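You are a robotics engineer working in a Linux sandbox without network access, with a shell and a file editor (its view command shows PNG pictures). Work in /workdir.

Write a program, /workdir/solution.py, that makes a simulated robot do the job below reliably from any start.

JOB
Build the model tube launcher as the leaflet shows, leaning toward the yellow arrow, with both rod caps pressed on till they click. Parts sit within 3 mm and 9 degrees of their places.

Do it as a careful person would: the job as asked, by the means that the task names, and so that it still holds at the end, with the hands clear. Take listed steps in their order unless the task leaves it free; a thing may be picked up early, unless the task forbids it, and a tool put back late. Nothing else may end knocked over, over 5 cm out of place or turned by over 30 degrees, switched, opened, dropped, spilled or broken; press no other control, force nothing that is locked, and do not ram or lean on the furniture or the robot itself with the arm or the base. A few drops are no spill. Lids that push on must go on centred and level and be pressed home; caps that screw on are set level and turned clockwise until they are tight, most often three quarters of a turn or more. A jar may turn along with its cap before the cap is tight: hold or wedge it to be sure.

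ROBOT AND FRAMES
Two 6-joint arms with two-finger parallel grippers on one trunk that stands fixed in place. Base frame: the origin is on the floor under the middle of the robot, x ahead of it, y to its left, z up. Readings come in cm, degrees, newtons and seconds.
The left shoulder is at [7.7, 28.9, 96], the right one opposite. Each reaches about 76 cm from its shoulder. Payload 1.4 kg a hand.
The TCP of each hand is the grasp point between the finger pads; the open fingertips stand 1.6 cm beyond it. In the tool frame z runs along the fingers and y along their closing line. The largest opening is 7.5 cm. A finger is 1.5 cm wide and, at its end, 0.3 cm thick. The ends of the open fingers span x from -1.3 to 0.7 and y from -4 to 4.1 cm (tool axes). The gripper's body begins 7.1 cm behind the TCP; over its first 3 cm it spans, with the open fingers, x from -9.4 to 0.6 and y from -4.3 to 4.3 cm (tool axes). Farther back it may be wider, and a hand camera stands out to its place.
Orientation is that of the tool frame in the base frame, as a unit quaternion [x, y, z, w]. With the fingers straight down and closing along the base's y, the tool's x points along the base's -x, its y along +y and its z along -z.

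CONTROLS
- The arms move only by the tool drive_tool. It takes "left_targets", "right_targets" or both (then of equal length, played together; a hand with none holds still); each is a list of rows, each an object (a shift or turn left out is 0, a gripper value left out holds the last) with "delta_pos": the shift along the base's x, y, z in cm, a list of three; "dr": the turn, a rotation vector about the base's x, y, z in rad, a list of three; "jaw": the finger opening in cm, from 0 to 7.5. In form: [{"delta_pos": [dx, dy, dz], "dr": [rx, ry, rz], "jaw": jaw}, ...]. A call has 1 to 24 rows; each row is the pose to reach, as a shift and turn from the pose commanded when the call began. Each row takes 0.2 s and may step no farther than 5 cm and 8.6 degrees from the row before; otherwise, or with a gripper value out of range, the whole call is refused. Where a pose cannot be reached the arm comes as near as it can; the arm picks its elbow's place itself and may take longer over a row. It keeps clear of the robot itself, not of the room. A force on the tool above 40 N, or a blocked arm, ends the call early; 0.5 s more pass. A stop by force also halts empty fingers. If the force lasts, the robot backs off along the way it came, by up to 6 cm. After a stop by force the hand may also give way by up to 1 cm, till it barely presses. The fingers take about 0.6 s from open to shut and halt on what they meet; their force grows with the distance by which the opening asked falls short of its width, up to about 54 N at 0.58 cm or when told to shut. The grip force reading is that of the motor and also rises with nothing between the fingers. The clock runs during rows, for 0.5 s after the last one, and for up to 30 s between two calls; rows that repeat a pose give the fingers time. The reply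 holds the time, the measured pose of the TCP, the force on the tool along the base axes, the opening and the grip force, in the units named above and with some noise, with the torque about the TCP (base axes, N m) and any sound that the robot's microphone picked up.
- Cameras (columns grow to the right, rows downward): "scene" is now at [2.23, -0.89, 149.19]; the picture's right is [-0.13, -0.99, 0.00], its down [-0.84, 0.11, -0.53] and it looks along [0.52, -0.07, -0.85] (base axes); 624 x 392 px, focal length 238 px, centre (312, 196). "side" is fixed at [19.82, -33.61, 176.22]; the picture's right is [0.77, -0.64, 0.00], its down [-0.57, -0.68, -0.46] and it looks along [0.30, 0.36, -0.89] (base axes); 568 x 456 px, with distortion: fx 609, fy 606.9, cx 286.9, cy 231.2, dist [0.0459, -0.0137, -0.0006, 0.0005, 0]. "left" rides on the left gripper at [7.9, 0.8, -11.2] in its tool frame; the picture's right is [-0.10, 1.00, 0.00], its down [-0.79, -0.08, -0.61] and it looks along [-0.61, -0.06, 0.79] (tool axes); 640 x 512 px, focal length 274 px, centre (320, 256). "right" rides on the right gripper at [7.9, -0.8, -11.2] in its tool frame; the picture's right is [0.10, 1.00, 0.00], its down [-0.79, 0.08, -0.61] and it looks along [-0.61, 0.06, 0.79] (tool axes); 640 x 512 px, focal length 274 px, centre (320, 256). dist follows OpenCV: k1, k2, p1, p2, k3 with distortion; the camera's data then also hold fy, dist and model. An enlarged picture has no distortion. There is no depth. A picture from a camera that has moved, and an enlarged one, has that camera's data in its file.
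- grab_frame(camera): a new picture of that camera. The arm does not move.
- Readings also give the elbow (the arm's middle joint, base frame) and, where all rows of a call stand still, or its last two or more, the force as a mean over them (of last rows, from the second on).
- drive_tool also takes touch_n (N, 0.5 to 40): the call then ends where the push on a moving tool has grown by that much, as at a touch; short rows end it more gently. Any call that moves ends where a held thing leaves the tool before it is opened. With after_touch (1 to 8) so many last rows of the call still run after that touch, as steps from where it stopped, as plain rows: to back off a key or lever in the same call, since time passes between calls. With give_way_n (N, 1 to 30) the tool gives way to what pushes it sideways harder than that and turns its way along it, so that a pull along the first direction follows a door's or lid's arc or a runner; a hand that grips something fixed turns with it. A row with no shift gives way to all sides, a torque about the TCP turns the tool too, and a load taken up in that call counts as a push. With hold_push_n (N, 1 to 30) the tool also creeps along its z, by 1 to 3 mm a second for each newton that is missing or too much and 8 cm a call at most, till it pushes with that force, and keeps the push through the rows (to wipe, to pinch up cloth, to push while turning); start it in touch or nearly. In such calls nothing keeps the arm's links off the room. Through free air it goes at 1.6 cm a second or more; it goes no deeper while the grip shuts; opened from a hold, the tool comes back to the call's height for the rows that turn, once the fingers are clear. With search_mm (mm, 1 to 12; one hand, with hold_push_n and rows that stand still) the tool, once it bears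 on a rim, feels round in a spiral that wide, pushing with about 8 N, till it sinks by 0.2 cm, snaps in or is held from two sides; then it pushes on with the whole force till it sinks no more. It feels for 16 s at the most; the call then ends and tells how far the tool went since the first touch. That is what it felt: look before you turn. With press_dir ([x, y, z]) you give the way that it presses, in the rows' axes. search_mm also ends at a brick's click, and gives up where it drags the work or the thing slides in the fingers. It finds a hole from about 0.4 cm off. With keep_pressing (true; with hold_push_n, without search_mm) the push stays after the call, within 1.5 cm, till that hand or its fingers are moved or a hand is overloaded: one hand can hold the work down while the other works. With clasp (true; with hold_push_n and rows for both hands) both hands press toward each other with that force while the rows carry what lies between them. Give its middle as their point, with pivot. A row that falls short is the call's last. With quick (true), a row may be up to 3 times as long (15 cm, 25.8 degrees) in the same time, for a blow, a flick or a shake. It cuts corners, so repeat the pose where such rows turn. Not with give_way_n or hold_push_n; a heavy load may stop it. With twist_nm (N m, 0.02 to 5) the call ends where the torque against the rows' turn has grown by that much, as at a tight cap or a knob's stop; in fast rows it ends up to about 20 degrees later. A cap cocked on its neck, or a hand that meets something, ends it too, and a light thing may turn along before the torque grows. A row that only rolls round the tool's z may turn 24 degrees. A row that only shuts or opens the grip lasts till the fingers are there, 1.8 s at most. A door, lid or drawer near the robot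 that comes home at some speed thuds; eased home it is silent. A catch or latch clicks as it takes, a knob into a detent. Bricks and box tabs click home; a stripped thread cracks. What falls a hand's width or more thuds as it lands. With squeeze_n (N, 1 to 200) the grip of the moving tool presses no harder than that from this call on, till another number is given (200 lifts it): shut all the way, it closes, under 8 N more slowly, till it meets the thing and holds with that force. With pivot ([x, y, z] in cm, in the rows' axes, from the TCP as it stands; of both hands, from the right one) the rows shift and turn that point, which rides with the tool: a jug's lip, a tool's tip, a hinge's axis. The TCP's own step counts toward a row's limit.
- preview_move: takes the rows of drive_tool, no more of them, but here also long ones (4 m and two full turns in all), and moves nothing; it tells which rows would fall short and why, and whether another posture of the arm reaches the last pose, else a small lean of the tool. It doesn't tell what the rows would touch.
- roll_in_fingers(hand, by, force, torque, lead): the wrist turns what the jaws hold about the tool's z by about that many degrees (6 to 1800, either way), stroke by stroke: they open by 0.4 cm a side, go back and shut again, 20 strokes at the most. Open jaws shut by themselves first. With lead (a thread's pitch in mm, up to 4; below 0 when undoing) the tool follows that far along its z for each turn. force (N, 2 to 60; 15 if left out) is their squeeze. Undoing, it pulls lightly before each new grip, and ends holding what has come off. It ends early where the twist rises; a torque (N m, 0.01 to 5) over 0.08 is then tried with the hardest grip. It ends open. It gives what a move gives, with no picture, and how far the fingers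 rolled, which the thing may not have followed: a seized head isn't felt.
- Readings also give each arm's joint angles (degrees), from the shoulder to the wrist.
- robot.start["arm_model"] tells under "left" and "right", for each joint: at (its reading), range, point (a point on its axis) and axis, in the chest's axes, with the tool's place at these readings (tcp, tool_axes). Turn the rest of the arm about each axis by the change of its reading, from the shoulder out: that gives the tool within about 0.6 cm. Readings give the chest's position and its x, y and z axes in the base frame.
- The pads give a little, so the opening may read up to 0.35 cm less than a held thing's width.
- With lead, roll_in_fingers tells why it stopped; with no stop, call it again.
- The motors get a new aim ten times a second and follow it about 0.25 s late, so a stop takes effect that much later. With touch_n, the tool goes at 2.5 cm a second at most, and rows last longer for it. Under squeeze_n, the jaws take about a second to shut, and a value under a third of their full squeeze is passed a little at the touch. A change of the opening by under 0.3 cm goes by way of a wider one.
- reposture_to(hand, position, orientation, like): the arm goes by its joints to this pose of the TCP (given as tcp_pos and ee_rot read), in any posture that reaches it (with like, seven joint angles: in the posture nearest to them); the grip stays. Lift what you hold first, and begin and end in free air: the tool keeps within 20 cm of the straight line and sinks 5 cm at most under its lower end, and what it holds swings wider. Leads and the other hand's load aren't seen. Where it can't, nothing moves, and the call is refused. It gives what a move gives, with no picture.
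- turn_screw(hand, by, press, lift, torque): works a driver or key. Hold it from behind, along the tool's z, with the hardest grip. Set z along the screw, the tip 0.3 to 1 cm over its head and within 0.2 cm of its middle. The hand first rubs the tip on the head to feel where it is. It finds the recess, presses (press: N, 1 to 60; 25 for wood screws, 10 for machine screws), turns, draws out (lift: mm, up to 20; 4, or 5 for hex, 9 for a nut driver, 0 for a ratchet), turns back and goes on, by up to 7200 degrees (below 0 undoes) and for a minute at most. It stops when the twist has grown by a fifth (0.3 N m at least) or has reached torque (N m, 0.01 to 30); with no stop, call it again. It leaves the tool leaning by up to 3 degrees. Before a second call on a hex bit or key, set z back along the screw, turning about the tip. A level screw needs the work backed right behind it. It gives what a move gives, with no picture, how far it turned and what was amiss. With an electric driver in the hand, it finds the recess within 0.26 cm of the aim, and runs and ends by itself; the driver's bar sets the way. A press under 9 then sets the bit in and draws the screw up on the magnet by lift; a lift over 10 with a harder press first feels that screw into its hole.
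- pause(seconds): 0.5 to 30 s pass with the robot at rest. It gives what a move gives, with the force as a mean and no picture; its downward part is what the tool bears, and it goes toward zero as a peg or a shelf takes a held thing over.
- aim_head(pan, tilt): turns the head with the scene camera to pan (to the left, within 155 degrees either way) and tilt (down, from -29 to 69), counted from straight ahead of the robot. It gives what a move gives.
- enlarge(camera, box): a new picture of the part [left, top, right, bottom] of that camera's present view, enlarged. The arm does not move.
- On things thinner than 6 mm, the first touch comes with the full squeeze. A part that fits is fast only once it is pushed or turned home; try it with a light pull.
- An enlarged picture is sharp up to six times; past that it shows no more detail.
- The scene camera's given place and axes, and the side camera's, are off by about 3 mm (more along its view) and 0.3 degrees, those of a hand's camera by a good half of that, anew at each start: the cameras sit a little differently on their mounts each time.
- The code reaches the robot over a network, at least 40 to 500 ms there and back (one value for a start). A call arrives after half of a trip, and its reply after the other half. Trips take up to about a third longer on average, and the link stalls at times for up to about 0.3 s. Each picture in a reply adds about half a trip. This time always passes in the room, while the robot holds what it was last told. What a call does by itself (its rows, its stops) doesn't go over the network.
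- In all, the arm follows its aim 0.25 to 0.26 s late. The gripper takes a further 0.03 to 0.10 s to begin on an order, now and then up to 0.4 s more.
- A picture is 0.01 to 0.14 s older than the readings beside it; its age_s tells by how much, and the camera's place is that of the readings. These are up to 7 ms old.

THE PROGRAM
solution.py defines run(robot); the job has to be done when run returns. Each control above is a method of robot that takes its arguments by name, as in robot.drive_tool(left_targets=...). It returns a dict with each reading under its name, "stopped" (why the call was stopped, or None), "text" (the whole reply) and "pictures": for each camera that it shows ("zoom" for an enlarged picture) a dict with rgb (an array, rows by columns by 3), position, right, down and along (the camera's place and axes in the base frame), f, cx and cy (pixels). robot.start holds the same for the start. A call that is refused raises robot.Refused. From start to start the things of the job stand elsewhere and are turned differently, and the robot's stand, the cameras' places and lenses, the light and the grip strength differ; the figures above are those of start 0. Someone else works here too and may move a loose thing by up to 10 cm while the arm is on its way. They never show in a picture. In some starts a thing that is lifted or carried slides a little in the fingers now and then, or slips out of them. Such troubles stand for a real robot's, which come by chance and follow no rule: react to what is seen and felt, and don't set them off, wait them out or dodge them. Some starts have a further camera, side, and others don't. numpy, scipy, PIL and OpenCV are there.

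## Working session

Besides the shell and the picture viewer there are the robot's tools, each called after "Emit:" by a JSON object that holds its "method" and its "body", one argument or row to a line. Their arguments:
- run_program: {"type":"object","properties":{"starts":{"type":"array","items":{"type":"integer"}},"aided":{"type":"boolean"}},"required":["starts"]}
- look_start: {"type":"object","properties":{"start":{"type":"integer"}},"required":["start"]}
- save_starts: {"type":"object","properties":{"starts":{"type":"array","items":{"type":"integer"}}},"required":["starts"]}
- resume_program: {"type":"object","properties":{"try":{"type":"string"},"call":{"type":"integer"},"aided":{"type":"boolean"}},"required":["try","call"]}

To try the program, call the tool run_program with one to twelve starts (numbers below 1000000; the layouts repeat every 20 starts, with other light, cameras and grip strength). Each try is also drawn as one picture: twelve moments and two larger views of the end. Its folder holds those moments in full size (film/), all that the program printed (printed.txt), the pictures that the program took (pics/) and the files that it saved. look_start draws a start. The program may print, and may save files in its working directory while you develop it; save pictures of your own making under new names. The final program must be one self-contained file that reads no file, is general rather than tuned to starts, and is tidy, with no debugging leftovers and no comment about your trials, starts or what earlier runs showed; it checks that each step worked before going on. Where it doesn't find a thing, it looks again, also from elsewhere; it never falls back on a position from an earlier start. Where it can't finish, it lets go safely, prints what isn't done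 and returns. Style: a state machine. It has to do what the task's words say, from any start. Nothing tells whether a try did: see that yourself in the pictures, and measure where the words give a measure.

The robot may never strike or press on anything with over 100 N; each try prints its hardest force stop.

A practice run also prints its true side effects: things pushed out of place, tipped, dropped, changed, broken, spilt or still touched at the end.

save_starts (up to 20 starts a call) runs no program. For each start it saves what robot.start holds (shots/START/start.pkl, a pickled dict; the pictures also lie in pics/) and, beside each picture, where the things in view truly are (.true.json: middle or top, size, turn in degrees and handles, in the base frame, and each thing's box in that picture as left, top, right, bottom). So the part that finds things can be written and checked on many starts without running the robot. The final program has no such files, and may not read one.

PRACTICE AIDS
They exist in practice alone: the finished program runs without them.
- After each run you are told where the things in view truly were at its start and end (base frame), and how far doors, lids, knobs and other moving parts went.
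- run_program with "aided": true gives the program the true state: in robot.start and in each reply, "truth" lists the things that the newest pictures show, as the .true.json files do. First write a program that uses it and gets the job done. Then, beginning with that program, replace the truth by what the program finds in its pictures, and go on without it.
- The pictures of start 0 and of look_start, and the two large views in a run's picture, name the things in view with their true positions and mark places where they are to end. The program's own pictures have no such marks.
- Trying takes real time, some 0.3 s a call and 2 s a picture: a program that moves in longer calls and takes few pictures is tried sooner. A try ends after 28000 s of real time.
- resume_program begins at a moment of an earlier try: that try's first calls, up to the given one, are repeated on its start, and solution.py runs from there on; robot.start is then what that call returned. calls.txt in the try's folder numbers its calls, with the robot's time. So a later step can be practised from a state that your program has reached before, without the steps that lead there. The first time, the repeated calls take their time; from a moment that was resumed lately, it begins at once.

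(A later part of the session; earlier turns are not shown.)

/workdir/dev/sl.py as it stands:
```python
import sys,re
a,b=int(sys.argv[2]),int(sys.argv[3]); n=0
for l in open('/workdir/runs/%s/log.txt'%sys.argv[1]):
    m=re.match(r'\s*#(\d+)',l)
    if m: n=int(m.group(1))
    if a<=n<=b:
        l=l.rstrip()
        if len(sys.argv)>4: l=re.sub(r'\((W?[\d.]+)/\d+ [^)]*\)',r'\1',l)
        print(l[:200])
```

View /workdir/runs/019_start34/film.png

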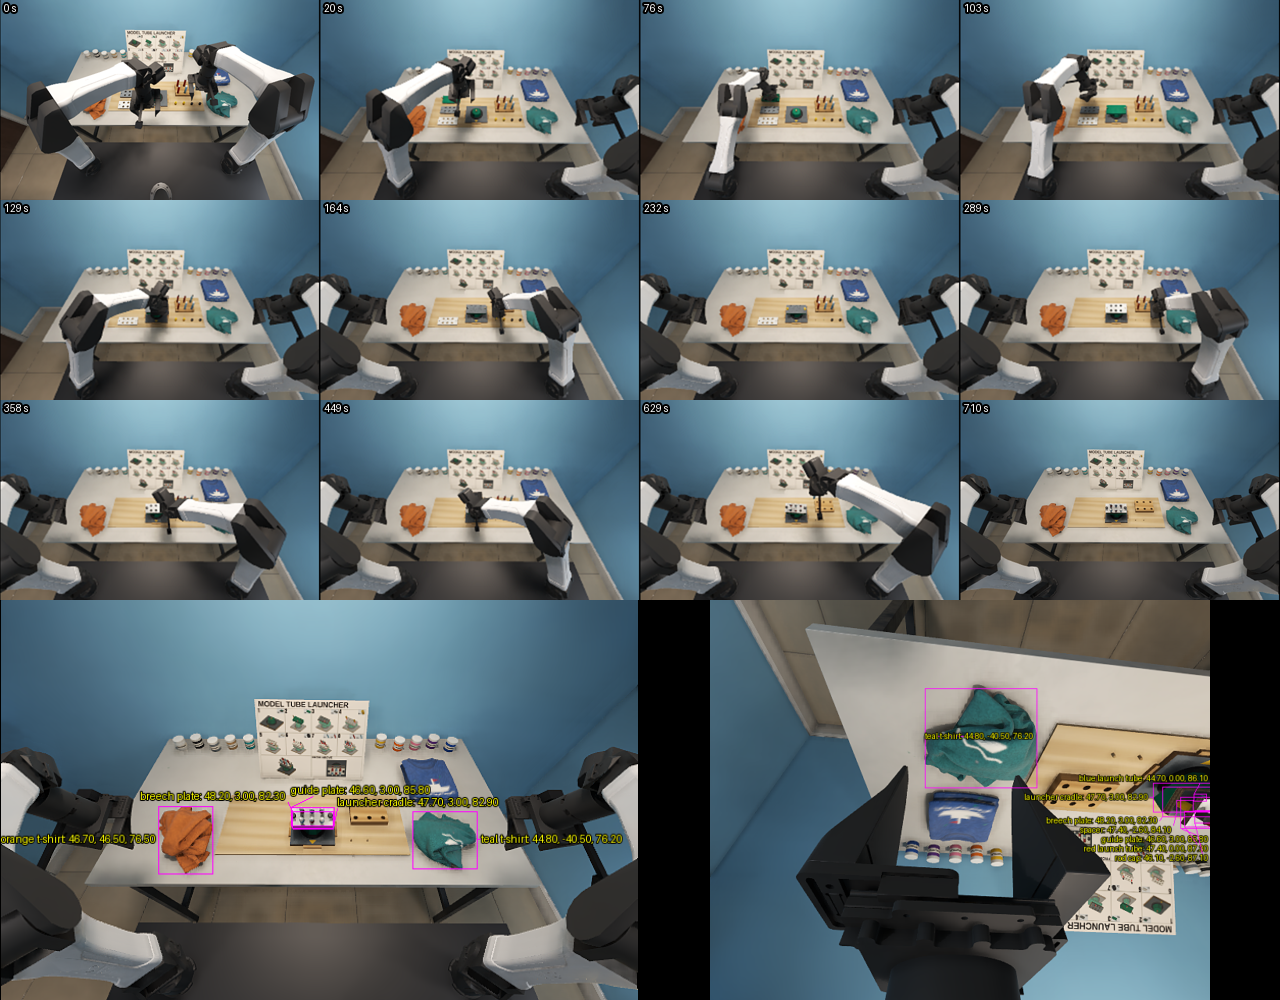

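```bash
cd /workdir; grep -A13 "choose spacer" runs/019_start34/log.txt | grep " check" | cut -c1-160; echo; python3 dev/sl.py 019_start32 36 50 | cut -c1-200; echo; python3 dev/sl.py 019_start32 191 275 | sed 's/r \S* \S* \S*)/)/g' | cut -c1-150
```

```text
  #91 check  (0.70/386 -0.5 0.2 -0.9 r 0 0.1 0.3) h0.98 (0.97/90 0 -0.5 -0.4 r -0.2 -0.1 0.0) 
  #112 check  (0.75/429 0.3 0.6 0 r 0.2 -0.4 0.4) h0.90 (0.98/93 0 -0.2 -0.3 r 0.0 -0.1 0) 

  #37 obs -0.2 -0.3 8.6 r 0.1 0.0 -0.1  (0.95/280 0 0 0 r 0.0 0 0.0) (0.94/157 0.2 -0.2 -0.1 r -0.1 -0.1 0.0)
  #39 obs -0.1 -0.3 0.2 r 0.0 0 -0.1  (0.95/282 0 0 0 r 0.0 0 0.0) (0.92/165 0 -0.1 -0.2 r 0 0 0.0)
  #42 check  (0.99/135 -0.1 0.1 0.7 r 0 0.0 0.0) (0.97/354 -0.1 -0.3 0.3 r 0.0 0.0 0)
#42 choose breech plate t=102
  #45 see -8.9 0.1 -32.9 r -0.4 -0.1 -0.3  (0.14/43 -13.9 -4.3 19.8 r -2.0 0.4 -2.2) (W0.21/65 -29.5 -2.7 18.2 r -0.3 0.1 0.3)
Trouble: the breech plate is not where it was
#45 recover breech plate t=110 open 7.50
#45 survey
   loose {'rod cap': [[43.9, -21.2, 75.1, 0], [44.0, -26.7, 75.1, 0]], 'guide plate': [[42.9, 21.7, 75.0, 0]], 'spacer': [[43.9, -15.7, 75.1, 0], [43.9, -10.2, 75.1, 0]], 'breech plate': [[60.2, 16.8,
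#49 choose breech plate t=120

  #191 check  (0.68/445 0.1 1.3 -0.3 ) h0.95 (0.93/91 0 -0.3 0.6 )
#191 choose red tube t=399
  #193 see -28.0 2.6 -46.7 r -0.7 0.0 0.3  (0.95/134 -0.4 -2.8 -2.2 )
  #195 see -6.4 1.9 -9.2 r -0.6 -0.2 0.0  (0.96/137 -0.3 0.4 0 )
#198 carry open 1.15
  #201 obs -1.9 1.3 71.2 r -0.4 -0.2 0.4  sl0.3 (0.82/105 -0.6 -0.3 0.7 ) sw-0.2 (0.65/339 -0.1 -0.4 1.7 ) h0.98
  #203 obs 0.4 -0.1 50.4 r 0.5 -0.6 0.6  sl-0.3 (0.82/105 0 0 -0.1 ) sw-0.4 (0.67/386 -0.1 -0.5 -0.3 ) h0.97
  #205 obs -0.9 -0.5 42.3 r -0.1 0.2 0.1  sl0.0 (0.80/98 0 0 0.1 ) (0.67/423 0.5 -0.5 -0.3 ) h0.95
  #207 obs -1.1 -0.3 17.3 r 0.0 0.1 0.2  sl0.0 (0.80/76 0 0.1 0.0 ) (0.64/478 -0.4 0.8 0 ) h0.92
  #209 obs -0.1 1.0 5.9 r 0.3 0.1 0.2  sl-0.6 (0.70/58 0 0.1 0.1 ) (0.63/479 0.4 -0.2 0.1 ) h0.88
  #211 obs -0.3 -0.6 1.8 r 0.5 -0.5 0.7  sl-0.6 (0.72/55 0 -0.1 -0.1 ) (0.67/531 -0.7 -0.1 0.1 ) h0.94
  #213 obs -0.1 -0.5 2.0 r 0.5 0.1 1.3  sl-0.6 (0.75/57 0 0 0.0 ) (0.66/511 0.7 0 -0.4 ) h0.91
  #215 obs 0.2 -0.2 1.8 r 0.3 -0.3 0.7  sl-0.6 (0.63/50 0 0 -0.1 ) (0.67/526 -0.6 0.5 0.7 ) h0.95
  #217 obs 0.3 -0.3 1.9 r 0.1 -0.1 1.0  sl-0.3 (0.72/55 0 -0.1 0.1 ) (0.67/520 0.2 -0.6 -0.3 ) h0.93
  #219 obs 0.4 -0.2 1.8 r 0.4 -0.3 0.6  sl-0.6 (0.69/53 0 0 -0.1 ) (0.66/519 0.2 -0.4 0.2 ) h0.95
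  #221 obs 0.6 -0.1 1.8 r 0.6 -0.4 0.8  sl-0.3 (0.72/55 0 0 0.1 ) (0.65/510 -0.2 -0.2 0.0 ) h0.93
  #223 obs 0.5 -0.1 1.9 r 0.5 -0.2 0.8  sl-0.6 (0.70/53 0 0 0 ) (0.60/470 0.3 -0.7 0.1 ) h0.93
  #225 obs 0.8 -0.1 1.6 r 0 -0.4 0.6  sl-0.6 (0.71/55 0 0 0.0 ) (0.61/483 -0.9 -0.1 0.3 ) h0.93
  #227 obs 0.7 0.1 1.8 r 0.0 -0.3 0.4  sl-0.6 (0.70/53 0 0 0.0 ) (0.61/484 -0.2 -0.1 -0.4 ) h0.93
  #229 obs 0.5 0.1 1.6 r 0 0.1 0.0  sl-0.6 (0.70/53 0 0 -0.1 ) (0.62/488 -0.4 -0.3 0 ) h0.93
  #231 obs 0.5 0.2 1.5 r 0.2 0.1 0.3  sl-0.6 (0.66/50 0 0 0.0 ) (0.62/488 -0.8 -0.6 0.0 ) h0.91
  #234 check  (0.68/408 -0.3 -0.4 0.0 ) h0.95 (0.69/78 0 -0.1 -1.2 ) (W0.41/55 0 0.2 11.4 )
#234 choose blue tube t=467
  #237 see -28.6 2.0 -47.2 r -0.3 -0.1 0.6  (0.91/128 -0.8 -3.4 -2.6 )
  #239 see -5.3 -2.1 -9.3 r 0.0 -0.2 0.3  (0.86/122 -0.8 1.8 -0.2 )
#242 carry open 1.24
  #245 obs -2.0 0.7 72.7 r 0.3 1.1 0.1  sl0.3 (0.80/103 -0.8 0 0.3 ) sw1.0 (0.58/370 -0.4 -1.3 -0.9 ) h0.97
  #247 obs -0.4 0.3 49.7 r 0.3 0.1 0.3  sl0.0 (0.81/105 0 0 -0.2 ) sw-0.2 (0.59/407 -0.4 -0.3 0.1 ) h0.93
  #249 obs -1.1 -0.3 40.9 r -1.0 0.5 -0.1  sl0.3 (0.80/97 0 0 0.1 ) (0.60/445 -0.1 0.3 0 ) h0.94
  #251 obs -1.2 0.7 16.3 r 0.5 0 0  sl0.3 (0.80/75 0 0.1 0.0 ) (0.62/526 1.0 0.4 -0.2 ) h0.94
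  #253 obs 0.4 -0.1 6.7 r 0.2 -0.1 -0.2  sl0.3 (0.81/69 0 0.1 -0.1 ) (0.60/528 0.1 0.6 -0.1 ) h0.92
  #255 obs -0.6 1.0 1.8 r 0.1 0.2 0.1  sl0.3 (0.79/62 0 0 0.1 ) (0.63/536 1.0 0 0.3 ) h0.92
  #257 obs -0.5 1.0 1.8 r 0.1 0.1 0.2  sl0.0 (0.79/62 0 0 0 ) (0.62/528 0.3 -0.2 -0.1 ) h0.91
  #259 obs -0.5 1.0 1.8 r 0.1 0.0 0.1  sl0.3 (0.74/58 0 0 0.1 ) (0.61/522 0.7 0.1 0.2 ) h0.91
  #261 obs -0.4 1.0 1.8 r 0.0 -0.1 0.1  sl0.3 (0.74/58 0 0 0 ) (0.62/528 0.6 0.2 0.2 ) h0.90
  #263 obs -0.4 0.9 1.8 r 0 -0.1 0.1  sl0.3 (0.71/55 0 0 0.0 ) (0.64/546 0.6 0.5 0.2 ) h0.92
  #265 obs -0.3 1.0 1.6 r 0 -0.2 0.0  sl0.0 (0.75/59 0 0.1 -0.1 ) (0.65/551 0.4 -0.3 0.3 ) h0.90
  #267 obs -0.3 0.8 1.9 r -0.2 -0.2 0.0  sl0.3 (0.71/56 0 -0.1 0.2 ) (0.64/546 0.8 0.3 0.6 ) h0.90
  #269 obs -0.2 0.7 1.8 r -0.3 -0.3 0  sl0.3 (0.77/59 0 -0.1 0 ) (0.64/545 0.2 -0.2 0.2 ) h0.91
  #271 obs -0.1 0.6 1.7 r -0.4 -0.4 0.3  sl0.0 (0.71/55 0 0 -0.1 ) (0.61/519 -0.2 0 -0.2 ) h0.89
  #273 obs -0.1 0.6 1.7 r -0.5 -0.3 0.2  sl0.0 (0.70/54 0 0 0.0 ) (0.62/524 0.4 0 0.2 ) h0.91
  #275 obs -0.1 0.6 1.7 r -0.5 -0.4 0.0  sl0.3 (0.68/53 0 0 -0.1 ) (0.62/528 0.2 0.1 0.3 ) h0.91
```

```bash
cd /workdir; ls; ls dev runs | head -120; wc -l dev/p*.py
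```

```text
dev
pics
runs
shots
solution.py
start0
summ.py
summ.txt
dev:
ana1.py
ana2.py
ana2b.py
ana3.py
ana3b.py
ana5.py
ana6.py
ana7.py
base.py
bias.py
build.sh
cal1.py
cal2.py
cal3.py
dbg.py
exp1.py
exp2.py
exp3.py
exp4.py
exp5.py
exp6.py
fake.py
fr.py
fr2.py
fr3.py
gam.py
gam2.py
gam3.py
geo0.py
geo1.py
geo2.py
geo3.py
geo4.py
jl.py
kin2.py
kin_test.py
lib.py
mock.py
models_par.py
mont.py
old
ov.py
p1_geom.py
p2_models.py
p3_fit.py
p4_arm.py
p5_find.py
p6_job.py
photo1.py
play.py
play2.py
plot.py
pr.py
raw.py
rec.py
sl.py
st.py
t_check.py
t_choose.py
t_find.py
t_held.py
t_held2.py
t_look.py
t_nose.py
t_tail.py
tail.py
tail2.py
tail3.py
tb.py
x1.py

runs:
002_start0
003_start1
003_start10
003_start11
003_start12
003_start2
003_start3
003_start4
003_start5
003_start6
003_start7
003_start8
003_start9
004_start0
005_start0
006_start1
007_start2
008_start2
009_start3
010_start0
010_start1
010_start2
011_start0
011_start3
011_start5
011_start8
012_start0
013_start0
014_start1
015_start1
016_start1
017_start13
017_start14
017_start15
017_start16
018_start17
018_start18
018_start19
018_start20
018_start21
018_start22
018_start23
018_start24
018_start25
018_start26
019_start27
019_start28
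  200 dev/p1_geom.py
   94 dev/p2_models.py
  185 dev/p3_fit.py
  232 dev/p4_arm.py
  148 dev/p5_find.py
  563 dev/p6_job.py
   35 dev/photo1.py
   25 dev/play.py
   28 dev/play2.py
   11 dev/plot.py
    9 dev/pr.py
 1530 total
```

```bash
cd /workdir; cat dev/p6_job.py
```

```text
# ---------------------------------------------------------------- the job

class Step:
    """One part of the leaflet, with its seat in the cradle's frame.

    Mouths are the heights over the seat at which it meets a rod or hole, from the top down.
    """

    def __init__(self, kind, seat, *mouths):
        self.kind, self.seat, self.mouths = kind, seat, mouths


def leaflet():
    steps = [Step(CRADLE, np.eye(4), PEG_TOP - PEG_FOOT), Step(BREECH_PLATE, SLOPE, ROD_LENGTH)]
    steps += [Step(SPACERS, SLOPE @ shift(0, y, BREECH), ROD_LENGTH - BREECH) for y in (ROD_Y, -ROD_Y)]
    steps += [Step(GUIDE_PLATE, SLOPE @ shift(z=BREECH + SPACER), ROD_LENGTH - BREECH - SPACER)]
    steps += [Step(CAPS, SLOPE @ shift(0, y, STACK), ROD_LENGTH - STACK) for y in (ROD_Y, -ROD_Y)]
    for x, row in ((1.5, (RED_TUBE, BLUE_TUBE, RED_TUBE)), (-1.5, (BLUE_TUBE, RED_TUBE, BLUE_TUBE))):
        steps += [Step(kind, SLOPE @ shift(x, y, TUBE_FOOT), STACK - TUBE_FOOT, BREECH - TUBE_FOOT)
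                  for kind, y in zip(row, (3, 0, -3))]
    return steps


def assembled(steps):
    shape = Shape()
    for step in steps:
        shape.add(step.kind.shape, step.seat)
    return shape


def doubt(kind, degrees, cm):
    return degrees, degrees, 0.05 if kind.round else degrees, cm, cm, cm


class Job:
    """The state machine. Each state is a method that returns the next state, or None at the end."""
    TRIES = 8

    def __init__(self, robot):
        self.robot = robot
        self.arms = [Arm(robot, side) for side in ('left', 'right')]
        self.arm = self.head = None
        self.todo, self.built = leaflet(), []
        self.mount = self.launcher = self.rack = None
        self.stack = Shape().add(MOUNT.shape, shift(z=-PEG_FOOT))
        self.loose, self.mistaken = {}, []
        self.part = self.grip = self.seat = self.hold = self.held = None
        self.gripping = self.calibrated = self.taken = self.in_place = False
        self.troubles = self.pressings = self.squarings = 0
        self.twist = 0.0

    def run(self):
        state = self.find_mount
        while state:
            try:
                state = state()
            except (Trouble, self.robot.Refused) as trouble:
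                print('Trouble:', trouble)
                self.troubles += 1
                state = self.recover if self.troubles < self.TRIES else self.give_up
                if self.troubles > self.TRIES + 2:
                    return self.report()

    # ---- helpers

    @property
    def step(self):
        return self.todo[0]

    @property
    def level(self):
        return self.mount[2, 3]

    @property
    def axis(self):
        return (self.launcher @ self.step.seat)[:3, 2]

    def goal(self, height):
        """The tool's pose that has the held part this far above its seat."""
        return self.launcher @ self.seat @ shift(z=height) @ inv(self.held)

    def relation(self):
        """The held part's pose in the frame of its seat."""
        return inv(self.launcher @ self.seat) @ self.arm.tool @ self.held

    def miss(self):
        """How far to the side of its seat's axis the held part is, at its worst fitting point."""
        points = [(0, -ROD_Y, 0), (0, ROD_Y, 0)] if self.step.kind.symmetry == 180 else [(0, 0, 0)]
        return norm((apply(self.relation(), points) - points)[:, :2], axis=1).max()

    def holds(self):
        return self.gripping and -0.45 < self.arm.opening - self.step.kind.width < 0.6

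    def clear_height(self):
        """A height that is above everything on the board."""
        return max(apply(self.launcher, self.stack.point)[:, 2].max(), self.level + TUBE_FOOT + TUBE) + 2

    def engaged(self):
        """Whether the held part is on its rod or peg, or in its hole."""
        x, y, height = self.relation()[:3, 3]
        return np.hypot(x, y) < 0.8 and height < self.step.mouths[0] - 0.3

    def clicked(self):
        return 'snap' in self.arm.sounds or 'click' in self.arm.sounds

    def park(self, arm):
        goal = shift(29, 47 if arm.side == 'left' else -47, 99) @ spin(Y, -15) @ DOWN
        for _ in range(3):
            if arm.distance(goal) > 3:
                arm.travel(96, goal)
            if arm.distance(goal) > 3:
                arm.forget_order()

    def take_arm(self, arm):
        if arm is not self.arm:
            self.park(self.arm)
        self.arm = arm

    def head_view(self, centre, half_x, half_y, height):
        corners = np.array(square(half_x, half_y, 0) + square(half_x, half_y, height)) + centre
        box = self.head.box(apply(inv(self.head.camera), corners), 0)
        return Picture(self.robot.enlarge(camera='scene', box=box)['pictures']['zoom'])

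    def look_at_seat(self, part):
        return self.arm.look(np.vstack([apply(part, self.step.kind.shape.point),
                                        apply(self.launcher, self.stack.point)]))

    def see_launcher(self, picture, reach, blockers):
        """Fits all that is built, then by itself the part that takes the next one, for parts have play."""
        host = self.built[4 if self.todo and self.step.kind in TUBES else 0] if self.built else None
        level = pose(self.mount[:3, :3], self.launcher[:3, 3])
        for places, reach in (([self.launcher], reach), ([level @ spin(Z, yaw) for yaw in (0, -5, 5)], 2.5)):
            fit = locate(picture, self.stack, places, reach, blockers, sigma=(1.5, 1.5, 2, 0.5, 0.5, 0.5))
            place = fit.place
            if len(self.built) > 1:
                rest = assembled(step for step in self.built if step is not host)
                fit = locate(picture, host.kind.shape, [place @ host.seat], 0, blockers + [(rest, place, 0.03)],
                             sigma=(0.4, 0.4, 0.4, 0.06, 0.06, 0.03), reaches=(4, 3, 2, 2))
                place = fit.place @ inv(host.seat)
            if fit.share > 0.6:
                self.launcher = place
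                return
        raise Trouble('the launcher is not seen where it should be')

    def fit_held(self, picture, shape, helds, reach, sigma):
        return locate(picture, shape, [self.arm.tool @ held for held in helds], reach,
                      [(self.stack, self.launcher, 0.05)], rolls=(0,), sigma=sigma,
                      pivot=(inv(self.held) @ PINCH)[:3, 3])

    def see_held(self, picture, reach):
        """Finds the part in the fingers; it may have slid or swung between them."""
        kind = self.step.kind
        fit = self.fit_held(picture, kind.shape, [self.held], reach, doubt(kind, 3, 0.3))
        if fit.share < 0.75:
            helds = [swung(self.held, a) for a in (0, -8, 8, -16, 16, -25, 25)]
            wide = self.fit_held(picture, kind.shape, helds, 1.5, doubt(kind, 4, 0.6))
            fit = wide if wide.merit > 1.3 * fit.merit else fit
        if fit.share < 0.45:
            raise Trouble(f'the {kind.name} is not seen in the fingers')
        self.held = inv(self.arm.tool) @ fit.place

    def see_held_tube(self, picture, reach):
        """A tube's slide shows by its nose. Its swing shows by its tail alone, and not once that is in a hole."""
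        arm, kind = self.arm, self.step.kind
        slide = nose_slide(picture, inv(arm.eye) @ self.held)
        held = self.held @ shift(z=slide if abs(slide) > 0.18 else 0)
        shape = tube_shape(min(arm.opening + 0.12, kind.width), rims=[4])
        fit = self.fit_held(picture, shape, [held], 0, (0.5, 0.05, 0.05, 0.1 if reach else 0.02, 0.1, 0.1))
        if fit.share < 0.4:
            raise Trouble(f'the {kind.name} is not seen in the fingers')
        self.held = inv(arm.tool) @ fit.place
        if self.relation()[2, 3] > self.step.mouths[0] - 0.15:
            self.held = swung(self.held, tail_swing(picture, kind, self.held, arm.eye))

    def observe(self, reach=0.0):
        """Measures anew how the part lies in the fingers and where the launcher stands."""
        if not self.holds():
            raise Trouble(f'the {self.step.kind.name} has slipped out of the fingers')
        picture = self.look_at_seat(self.arm.tool @ self.held)
        (self.see_held_tube if self.step.kind in TUBES else self.see_held)(picture, reach)
        self.see_launcher(picture, max(reach, 0.5), [(self.step.kind.shape, self.arm.tool @ self.held, 0.08)])

    # ---- getting to know the table

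    def find_mount(self):
        for arm in self.arms:
            self.park(arm)
        for pan, tilt in ((0, 52), (30, 52), (-30, 52), (0, 35), (0, 66)):
            self.robot.aim_head(pan=pan, tilt=tilt)
            self.head = Picture(self.robot.grab_frame(camera='scene')['pictures']['scene'])
            for _, rough in standing(self.head, MOUNT, 75, 5):
                picture = self.head_view(rough[:3, 3], 10, 10, 6)
                for _, place in standing(picture, MOUNT, rough[2, 3], 3):
                    for way in (upright(place), upright(place) @ spin(Z, 180)):
                        arrow = (np.array(ARROW) + np.mean(ARROW, 0)) / 2
                        if shows(picture, apply(inv(picture.camera) @ way, arrow), 'yellow') > 0.6:
                            self.mount, self.launcher = way, way @ shift(z=PEG_FOOT)
                            return self.calibrate
        raise Trouble('the mount with its arrow is not to be seen')

    def calibrate(self):
        """Each hand finds its own fingers and the mount in one picture, and so learns its errors."""
        for arm, side in zip(self.arms, (1, -1)):
            self.arm = arm
            spot = self.mount[:3, 3] + (-4 - self.troubles, 3 * side, 15)
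            arm.travel(98, shift(*spot) @ spin(Y, -20) @ DOWN, jaw=7.5)
            hand = hand_shape(arm.opening)
            picture = arm.look(np.vstack([apply(self.mount, MOUNT.shape.point), apply(arm.tool, hand.point)]), 1.5)
            fingers = search(picture, hand, inv(arm.eye), 0.6, rolls=(0,), pivot=arm.eye[:3, 3], sigma=[0.2] * 6)
            mount = locate(picture, MOUNT.shape, [self.mount], 4, rolls=(-6, -3, 0, 3, 6), sigma=(5, 5, 5, 2, 2, 2))
            if mount.share < 0.55:
                raise Trouble(f'the {arm.side} hand does not see the mount')
            if fingers.share > 0.5:
                arm.eye = inv(fingers.seen)
            arm.correct(self.mount @ inv(mount.seen) @ inv(arm.eye))
            self.park(arm)
        self.calibrated = True
        return self.survey

    def survey(self):
        """Finds the loose parts with the head's camera."""
        for arm in self.arms:
            self.park(arm)
        pictures = [self.head_view(self.mount[:3, 3] + (1.5, y, 0), 20, 22, 6) for y in (21, -21)]
        for kind in {step.kind for step in self.todo} - set(TUBES):
            self.loose[kind] = self.find(kind, pictures)
        self.rack = next(iter(self.find(RACK, pictures)), self.rack)
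        for kind in TUBES:
            places = [] if self.rack is None else [self.rack @ shift(x, y, 0.3) for x, y in RACK_HOLES]
            self.loose[kind] = [shift(*place[:3, 3]) for place in places if any(
                shows(picture, apply(inv(picture.camera) @ place, kind.marks), kind.colour) > 0.7
                for picture in pictures)]
        return self.choose

    def look_around(self):
        """Seeks a missing part from closer by, with the hands' cameras over each part of the table in turn."""
        kind = self.step.kind
        for x, y in ((-6, 0), (6, 0), (-6, 18), (6, 18), (-6, -18), (6, -18), (-16, 10), (-16, -10)):
            self.take_arm(self.arms[0 if y > 0 else 1])
            spot = self.mount[:3, 3] + (x, y, 0)
            self.arm.travel(self.clear_height() + 3, shift(*spot) @ shift(-5, 0, 19) @ spin(Y, -15) @ DOWN, jaw=7.5)
            self.loose[kind] = self.find(kind, [self.arm.look(spot + square(10, 14, 0))])
            if self.loose[kind]:
                return self.choose
        raise Trouble(f'no {kind.name} is to be seen')

    def find(self, kind, pictures):
        """The places of the loose parts of this kind. What lies in line with the launcher is not taken for one."""
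        back, found = inv(self.launcher), []
        for picture in pictures:
            for merit, place in standing(picture, kind, self.level, 0.3):
                if self.stack.hides(apply(back @ place, kind.marks), (back @ picture.camera)[:3, 3], 0).mean() < 0.7:
                    found.append((merit, place))
        places = [upright(place) for _, place in distinct(found, kind.size)]
        return [place for place in places if sum(norm(place[:2, 3] - spot) < 1.5 for spot in self.mistaken) < 2]

    # ---- fetching a part

    def choose(self):
        """Picks the next part, and an arm and a grip that reach both the part and its seat."""
        if not self.todo:
            return self.review
        kind = self.step.kind
        if not self.loose[kind]:
            return self.look_around
        self.part = min(self.loose[kind], key=lambda place: place[0, 3] - 0.02 * place[1, 3])
        self.loose[kind] = [place for place in self.loose[kind] if place is not self.part]
        best = None
        for arm, grip, hold, seat in self.ways():
            goals = [self.part @ shift(z=z) @ grip for z in (0, 4)]
            goals += [self.launcher @ seat @ shift(z=z) @ hold for z in (0, 7)]
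            crowding = self.crowding(goals[0], kind.jaw)
            if (not best or crowding < best[0]) and all(arm.reaches(goal) for goal in goals):
                best = crowding, arm, grip, hold, seat
                if not crowding:
                    break
        if not best:
            raise Trouble(f'no arm reaches the {kind.name} and its place')
        _, arm, self.grip, self.hold, self.seat = best
        self.take_arm(arm)
        self.in_place, self.pressings, arm.sounds = False, 0, ''
        return self.approach

    def ways(self):
        """Arms, grips, the holds that come of them and seats, the simplest first.

        A grip that leans to the side to stay in reach tips the part level with the pads as they shut.
        """
        kind = self.step.kind
        arms = self.arms if self.part[1, 3] > self.mount[1, 3] else self.arms[::-1]
        seats = [self.step.seat @ spin(Z, yaw) for yaw in range(0, 360, kind.symmetry or 90)]
        seats.sort(key=lambda seat: abs(heading(inv(self.part) @ self.launcher @ seat)) * (not kind.round))
        holds = sorted(kind.grips, key=lambda hold: (self.part @ hold)[1, 0])
        edge = inv(self.part) @ shift(*self.part[:3, 3]) @ shift(x=-kind.width / 2)
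        yaws = (0, 30, -30, 60, -60, 90, -90) if kind.round else (0,)
        for seat, arm, yaw, lean, hold in product(seats, arms, yaws, (0, 5, 10, 15), holds):
            yield arm, spin(Z, yaw) @ edge @ spin(Y, -lean) @ inv(edge) @ hold, hold, seat

    def crowding(self, tool, opening):
        """How many points of the hand would meet other things on the way straight down to this pose."""
        things = [(kind.shape, place) for kind, places in self.loose.items() for place in places]
        things += [(self.stack, self.launcher)] + [(RACK.shape, self.rack)] * (self.rack is not None)
        points, sky = apply(tool, hand_points(opening)), tool[:3, 3] + 1000 * Z
        return sum(shape.hides(apply(inv(place), points), apply(inv(place), sky), 0.15).sum() for shape, place in things)

    def see_loose(self, reach):
        kind = self.step.kind
        picture = self.arm.look(apply(self.part, kind.shape.point), 1.0 + reach)
        blockers = [(self.stack, self.launcher, 0.05)] + [(RACK.shape, self.rack, 0.1)] * (kind in TUBES)
        sigma = (1, 1, 0.05, 0.1, 0.1, 0.3) if self.in_place and kind.round else doubt(kind, 1.0, 0.7)
        fit = locate(picture, kind.shape, [self.part], reach, blockers, sigma=sigma)
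        if fit.share < 0.75 and not self.in_place:
            around = [shift(*way) @ self.part for way in np.vstack([np.eye(3), -np.eye(3)])]
            wide = locate(picture, kind.shape, around, 1.5, blockers, sigma=doubt(kind, 1.5, 1.0))
            fit = wide if wide.share > max(fit.share, 0.75) else fit
        if fit.share < (0.5 if self.in_place else 0.6):
            self.mistaken.append(self.part[:2, 3])
            raise Trouble(f'the {kind.name} is not where it was')
        self.part = fit.place

    def approach(self):
        """Brings the open fingers round the part, with a look from above it and another from close by."""
        arm, kind = self.arm, self.step.kind
        above = kind.top - (self.grip @ PINCH)[2, 3] + 2.8

        def over(height):
            return self.part @ shift(z=height) @ self.grip

        if self.in_place:
            arm.move(over(above), pace=1.5, jaw=kind.width + 1.0)
        else:
            arm.travel(self.clear_height() + 2.5, over(above), jaw=kind.jaw)
            self.see_loose(1.5)
        arm.move(over(above - 1.2), over(1.0), pace=1.5)
        self.see_loose(0.6)
        for attempt in range(3):
            arm.move(over(0), pace=1.0, free=not attempt)
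            if arm.distance(over(0)) < 0.3 + 0.15 * attempt:
                return self.close
        arm.move(over(above), pace=1.0, free=False)
        raise Trouble(f'the fingers do not get round the {kind.name}')

    def close(self):
        arm, kind = self.arm, self.step.kind
        self.gripping, self.held = True, inv(self.hold)
        arm.set_jaw(0)
        if not self.holds():
            raise Trouble(f'the fingers missed the {kind.name}')
        self.taken = True
        if self.in_place:
            self.observe(0.5)
            return self.insert
        arm.move(self.part @ shift(z=3) @ inv(self.part) @ arm.tool, pace=1.0, free=False)
        return self.carry

    def carry(self):
        arm, step = self.arm, self.step
        points = apply(self.held, step.kind.shape.point)
        hang = max(-(points @ tool[2, :3]).min() for tool in (arm.tool, self.goal(0)))
        above = [8, 2.5] if step.kind in TUBES else [2.5]
        arm.travel(self.clear_height() + hang, *(self.goal(step.mouths[0] + gap) for gap in above))
        self.observe(1.2)
        return self.insert

    # ---- fitting it

    def next_height(self, height, aimed):
        """Where to go from this height: to just over the next mouth, through it once well aimed, or to the seat."""
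        for mouth in self.step.mouths:
            if height > mouth + 0.65 or (height > mouth + 0.05 and not aimed):
                return max(mouth + 0.3, height - 2.5)
            if height > mouth - 0.3:
                return mouth - 0.5
        return max(height - 2.0, 0.1 if self.step.kind is CAPS else -0.1)

    def insert(self):
        """Brings the part down to its seat, look by look; where it catches, it is drawn back and aimed anew."""
        arm, step = self.arm, self.step
        catches = misses = 0
        for _ in range(30):
            height = self.relation()[2, 3]
            if height < (0.5 if step.kind is CAPS else 0.15):
                return self.press if step.kind is CAPS else self.release
            aimed = self.miss() < 0.17 + 0.03 * misses
            misses = 0 if aimed or height > step.mouths[0] + 0.65 else misses + 1
            target = self.next_height(height, aimed) - (0.1 * catches if height < 0.5 else 0)
            arm.move(self.goal(target), pace=0.8 if height - target > 1.2 else 0.4, free=target > step.mouths[0])
            self.observe()
            reached = self.relation()[2, 3]
            if target < min(height - 0.3, step.mouths[0]) and reached > max(target + 0.33, 0.5):
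                at_mouth = [abs(reached - mouth) < 0.2 for mouth in step.mouths]
                if any(at_mouth) or height - reached < 0.2:
                    catches += 1
                    if catches > 4:
                        break
                    back = 1.4 if step.kind in TUBES and at_mouth[0] else 0.4
                    arm.move(self.goal(reached + back), pace=0.5, free=False)
                    self.observe()
        raise Trouble(f'the {step.kind.name} does not go in')

    def press(self):
        """Presses a cap till it clicks. The push aims under the mount's middle, or the cradle would rock."""
        arm, point = self.arm, self.held[:3, 3]
        self.pressings += 1
        for force in (10, 13, 16, 19):
            if self.clicked() or not self.holds():
                break
            try:
                arm.push(point, force * unit(self.launcher[:3, 3] - 3 * Z - apply(arm.tool, point)))
            except Trouble:
                continue
        arm.push(point, np.zeros(3))
        return self.release

    def release(self):
        arm, kind = self.arm, self.step.kind
        self.gripping = False
        arm.set_jaw(min(kind.width + (0.7 if kind.round else 1.4), 7.5))
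        arm.move(shift(*self.axis * 4.5) @ arm.tool, pace=1.2, free=False)
        return self.check

    def revisit(self):
        """Takes the open hand back to where it can see the seat."""
        kind = self.step.kind
        view = self.goal(6 + 0.5 * self.troubles)
        self.arm.travel(self.clear_height() + 4, shift(*self.axis * 3) @ view, view, jaw=min(kind.width + 1.4, 7.5))
        return self.check

    def check(self):
        """With the hand drawn back, sees whether the part sits in its seat, is caught above it, or is not there."""
        step, kind = self.step, self.step.kind
        picture = self.look_at_seat(self.launcher @ self.seat @ shift(z=1))
        self.see_launcher(picture, 1.0, [(kind.shape, self.launcher @ self.seat, 0.15)])
        seat = self.launcher @ self.seat
        options = dict(blockers=[(self.stack, self.launcher, -0.05)],
                       sigma=(1, 0.3, 0.05, 0.03, 0.1, 0.4) if kind.round else doubt(kind, 3, 0.3))
        fit = locate(picture, kind.shape, [seat], 0.5, **options)
        if fit.share < 0.9:
            heights = np.arange(0.5, step.mouths[0] + 0.3, 0.4)
            higher = locate(picture, kind.shape, [seat @ shift(z=z) for z in heights], **options)
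            fit = higher if higher.share > fit.share + 0.12 else fit
        off = difference(inv(seat) @ fit.place, np.eye(4))
        painted_right = shows(picture, apply(fit.seen, kind.marks), kind.colour) > 0.5
        enough = (0.33 if kind in TUBES else 0.45) if painted_right else 0.7
        if fit.share < enough or norm(off[:2]) > 0.6:
            self.taken = False
            raise Trouble(f'the {kind.name} is not in its place')
        unclicked = kind is CAPS and not self.clicked() and (self.pressings < 3 or off[2] > 0.15)
        if unclicked or off[2] > 0.3 or np.degrees(norm(off[3:])) > 6:
            self.part, self.grip, self.in_place = fit.place, self.hold, True
            self.troubles += 1
            return self.approach if self.troubles < self.TRIES else self.give_up
        if kind is CRADLE:
            self.launcher = fit.place
        self.built.append(self.todo.pop(0))
        self.stack, self.troubles, self.taken, self.mistaken = assembled(self.built), 0, False, []
        return self.choose

    # ---- the end

    def review(self):
        """With the hands clear, sees that all parts are there and how far the cradle has turned on its peg."""
        for arm in self.arms:
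            self.park(arm)
        picture = self.head_view(self.mount[:3, 3], 8, 9, 14)
        seat = self.mount @ shift(z=PEG_FOOT)
        whole = locate(picture, self.stack, [seat @ spin(Z, yaw) for yaw in (0, -4, 4)], 1.0,
                       sigma=(0.5, 0.5, 3, 0.2, 0.2, 0.1))
        mount = locate(picture, MOUNT.shape, [self.mount], 0.5, [(self.stack, whole.place, 0.1)],
                       sigma=(0.2, 0.2, 1, 0.3, 0.3, 0.1))
        if min(whole.share, mount.share) < 0.35 or norm((inv(seat) @ whole.place)[:3, 3]) > 0.6:
            raise Trouble('the launcher does not look whole')
        self.twist = heading(inv(mount.place) @ whole.place)
        return self.square if abs(self.twist) > 1.0 + 0.6 * self.squarings and self.squarings < 3 else self.report

    def square(self):
        """Takes the guide plate between the fingers and turns the launcher square on its peg."""
        arm, plate = self.arm, self.built[4].seat
        self.squarings += 1
        holds = [grip(yaw, 25, 0.95) for yaw in (-90, 90)]
        holds = [shift(y=3 * np.sign(hold[1, 0])) @ hold for hold in holds]
        hold = next(hold for hold in holds if arm.reaches(self.launcher @ plate @ hold))
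        points = np.vstack([apply(self.launcher, self.stack.point), apply(self.mount, MOUNT.shape.point)])
        arm.travel(self.clear_height() + 2.5, self.launcher @ plate @ shift(z=8) @ hold, jaw=7.5)
        for height in (1.5, 0):
            self.see_launcher(arm.look(points), 1.2, [])
            arm.move(self.launcher @ plate @ shift(z=height) @ hold, pace=1.2)
        arm.set_jaw(0, 25)
        for _ in range(4):
            twist = self.see_twist(arm.look(points))
            if abs(twist) < 0.6:
                break
            arm.move(self.launcher @ spin(Z, -twist) @ inv(self.launcher) @ arm.tool, pace=0.4, free=False)
        arm.set_jaw(7.5)
        arm.move(shift(*(self.launcher @ plate)[:3, 2] * 9) @ arm.tool, pace=1.2)
        return self.review

    def see_twist(self, picture):
        self.see_launcher(picture, 0.8, [])
        place = pose(self.mount[:3, :3], self.launcher[:3, 3]) @ shift(z=-PEG_FOOT)
        mount = locate(picture, MOUNT.shape, [place], 0.8, [(self.stack, self.launcher, 0.1)],
                       sigma=(2, 2, 3, 0.3, 0.3, 0.3))
        twist = heading(inv(mount.place) @ self.launcher)
        return twist if mount.share > 0.5 else 0.0

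    def report(self):
        if self.todo:
            print('Not done:', ', '.join(step.kind.name for step in self.todo))
        elif self.troubles >= self.TRIES:
            print('Not done: the last look at the launcher')
        else:
            print(f'Done. The cradle is {abs(self.twist):.1f} degrees off the arrow.')

    # ---- when something has gone wrong

    def withdraw(self):
        """Draws the hand, and what it holds, off the launcher along the seat's axis."""
        arm, step = self.arm, self.step
        x, y, height = self.relation()[:3, 3]
        if np.hypot(x, y) < 3 and height < step.mouths[0] + 1.5:
            arm.move(shift(*self.axis * (step.mouths[0] + 2 - height)) @ arm.tool, pace=0.8, free=False)

    def put_back(self):
        arm, kind = self.arm, self.step.kind
        self.withdraw()
        goal = self.part @ inv(self.held)
        arm.travel(self.clear_height() + kind.height, shift(z=3) @ goal)
        arm.move(goal, pace=0.6, free=False)
        self.gripping = self.taken = False
        arm.set_jaw(min(kind.width + 1.4, 7.5))

    def recover(self):
        if self.mount is None:
            return self.find_mount
        if not self.calibrated:
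            return self.calibrate
        if not self.todo:
            return self.review
        if self.holds():
            retry = self.troubles % 3 and not (self.step.kind is CAPS and self.relation()[2, 3] < 0.5)
            if self.engaged() and (not retry or self.in_place):
                return self.release
            if self.troubles % 3:
                self.withdraw()
                return self.carry
            self.put_back()
        elif self.gripping:
            self.gripping = False
            self.arm.set_jaw(min(self.step.kind.width + 0.7, 7.5))
            self.withdraw()
        return self.revisit if self.taken else self.survey

    def give_up(self):
        """Leaves what it holds on its rod or puts it back, and takes the hands away."""
        if self.todo and self.holds():
            self.release() if self.engaged() else self.put_back()
        for arm in self.arms:
            self.park(arm)
        return self.report


def run(robot):
    Job(robot).run()
```

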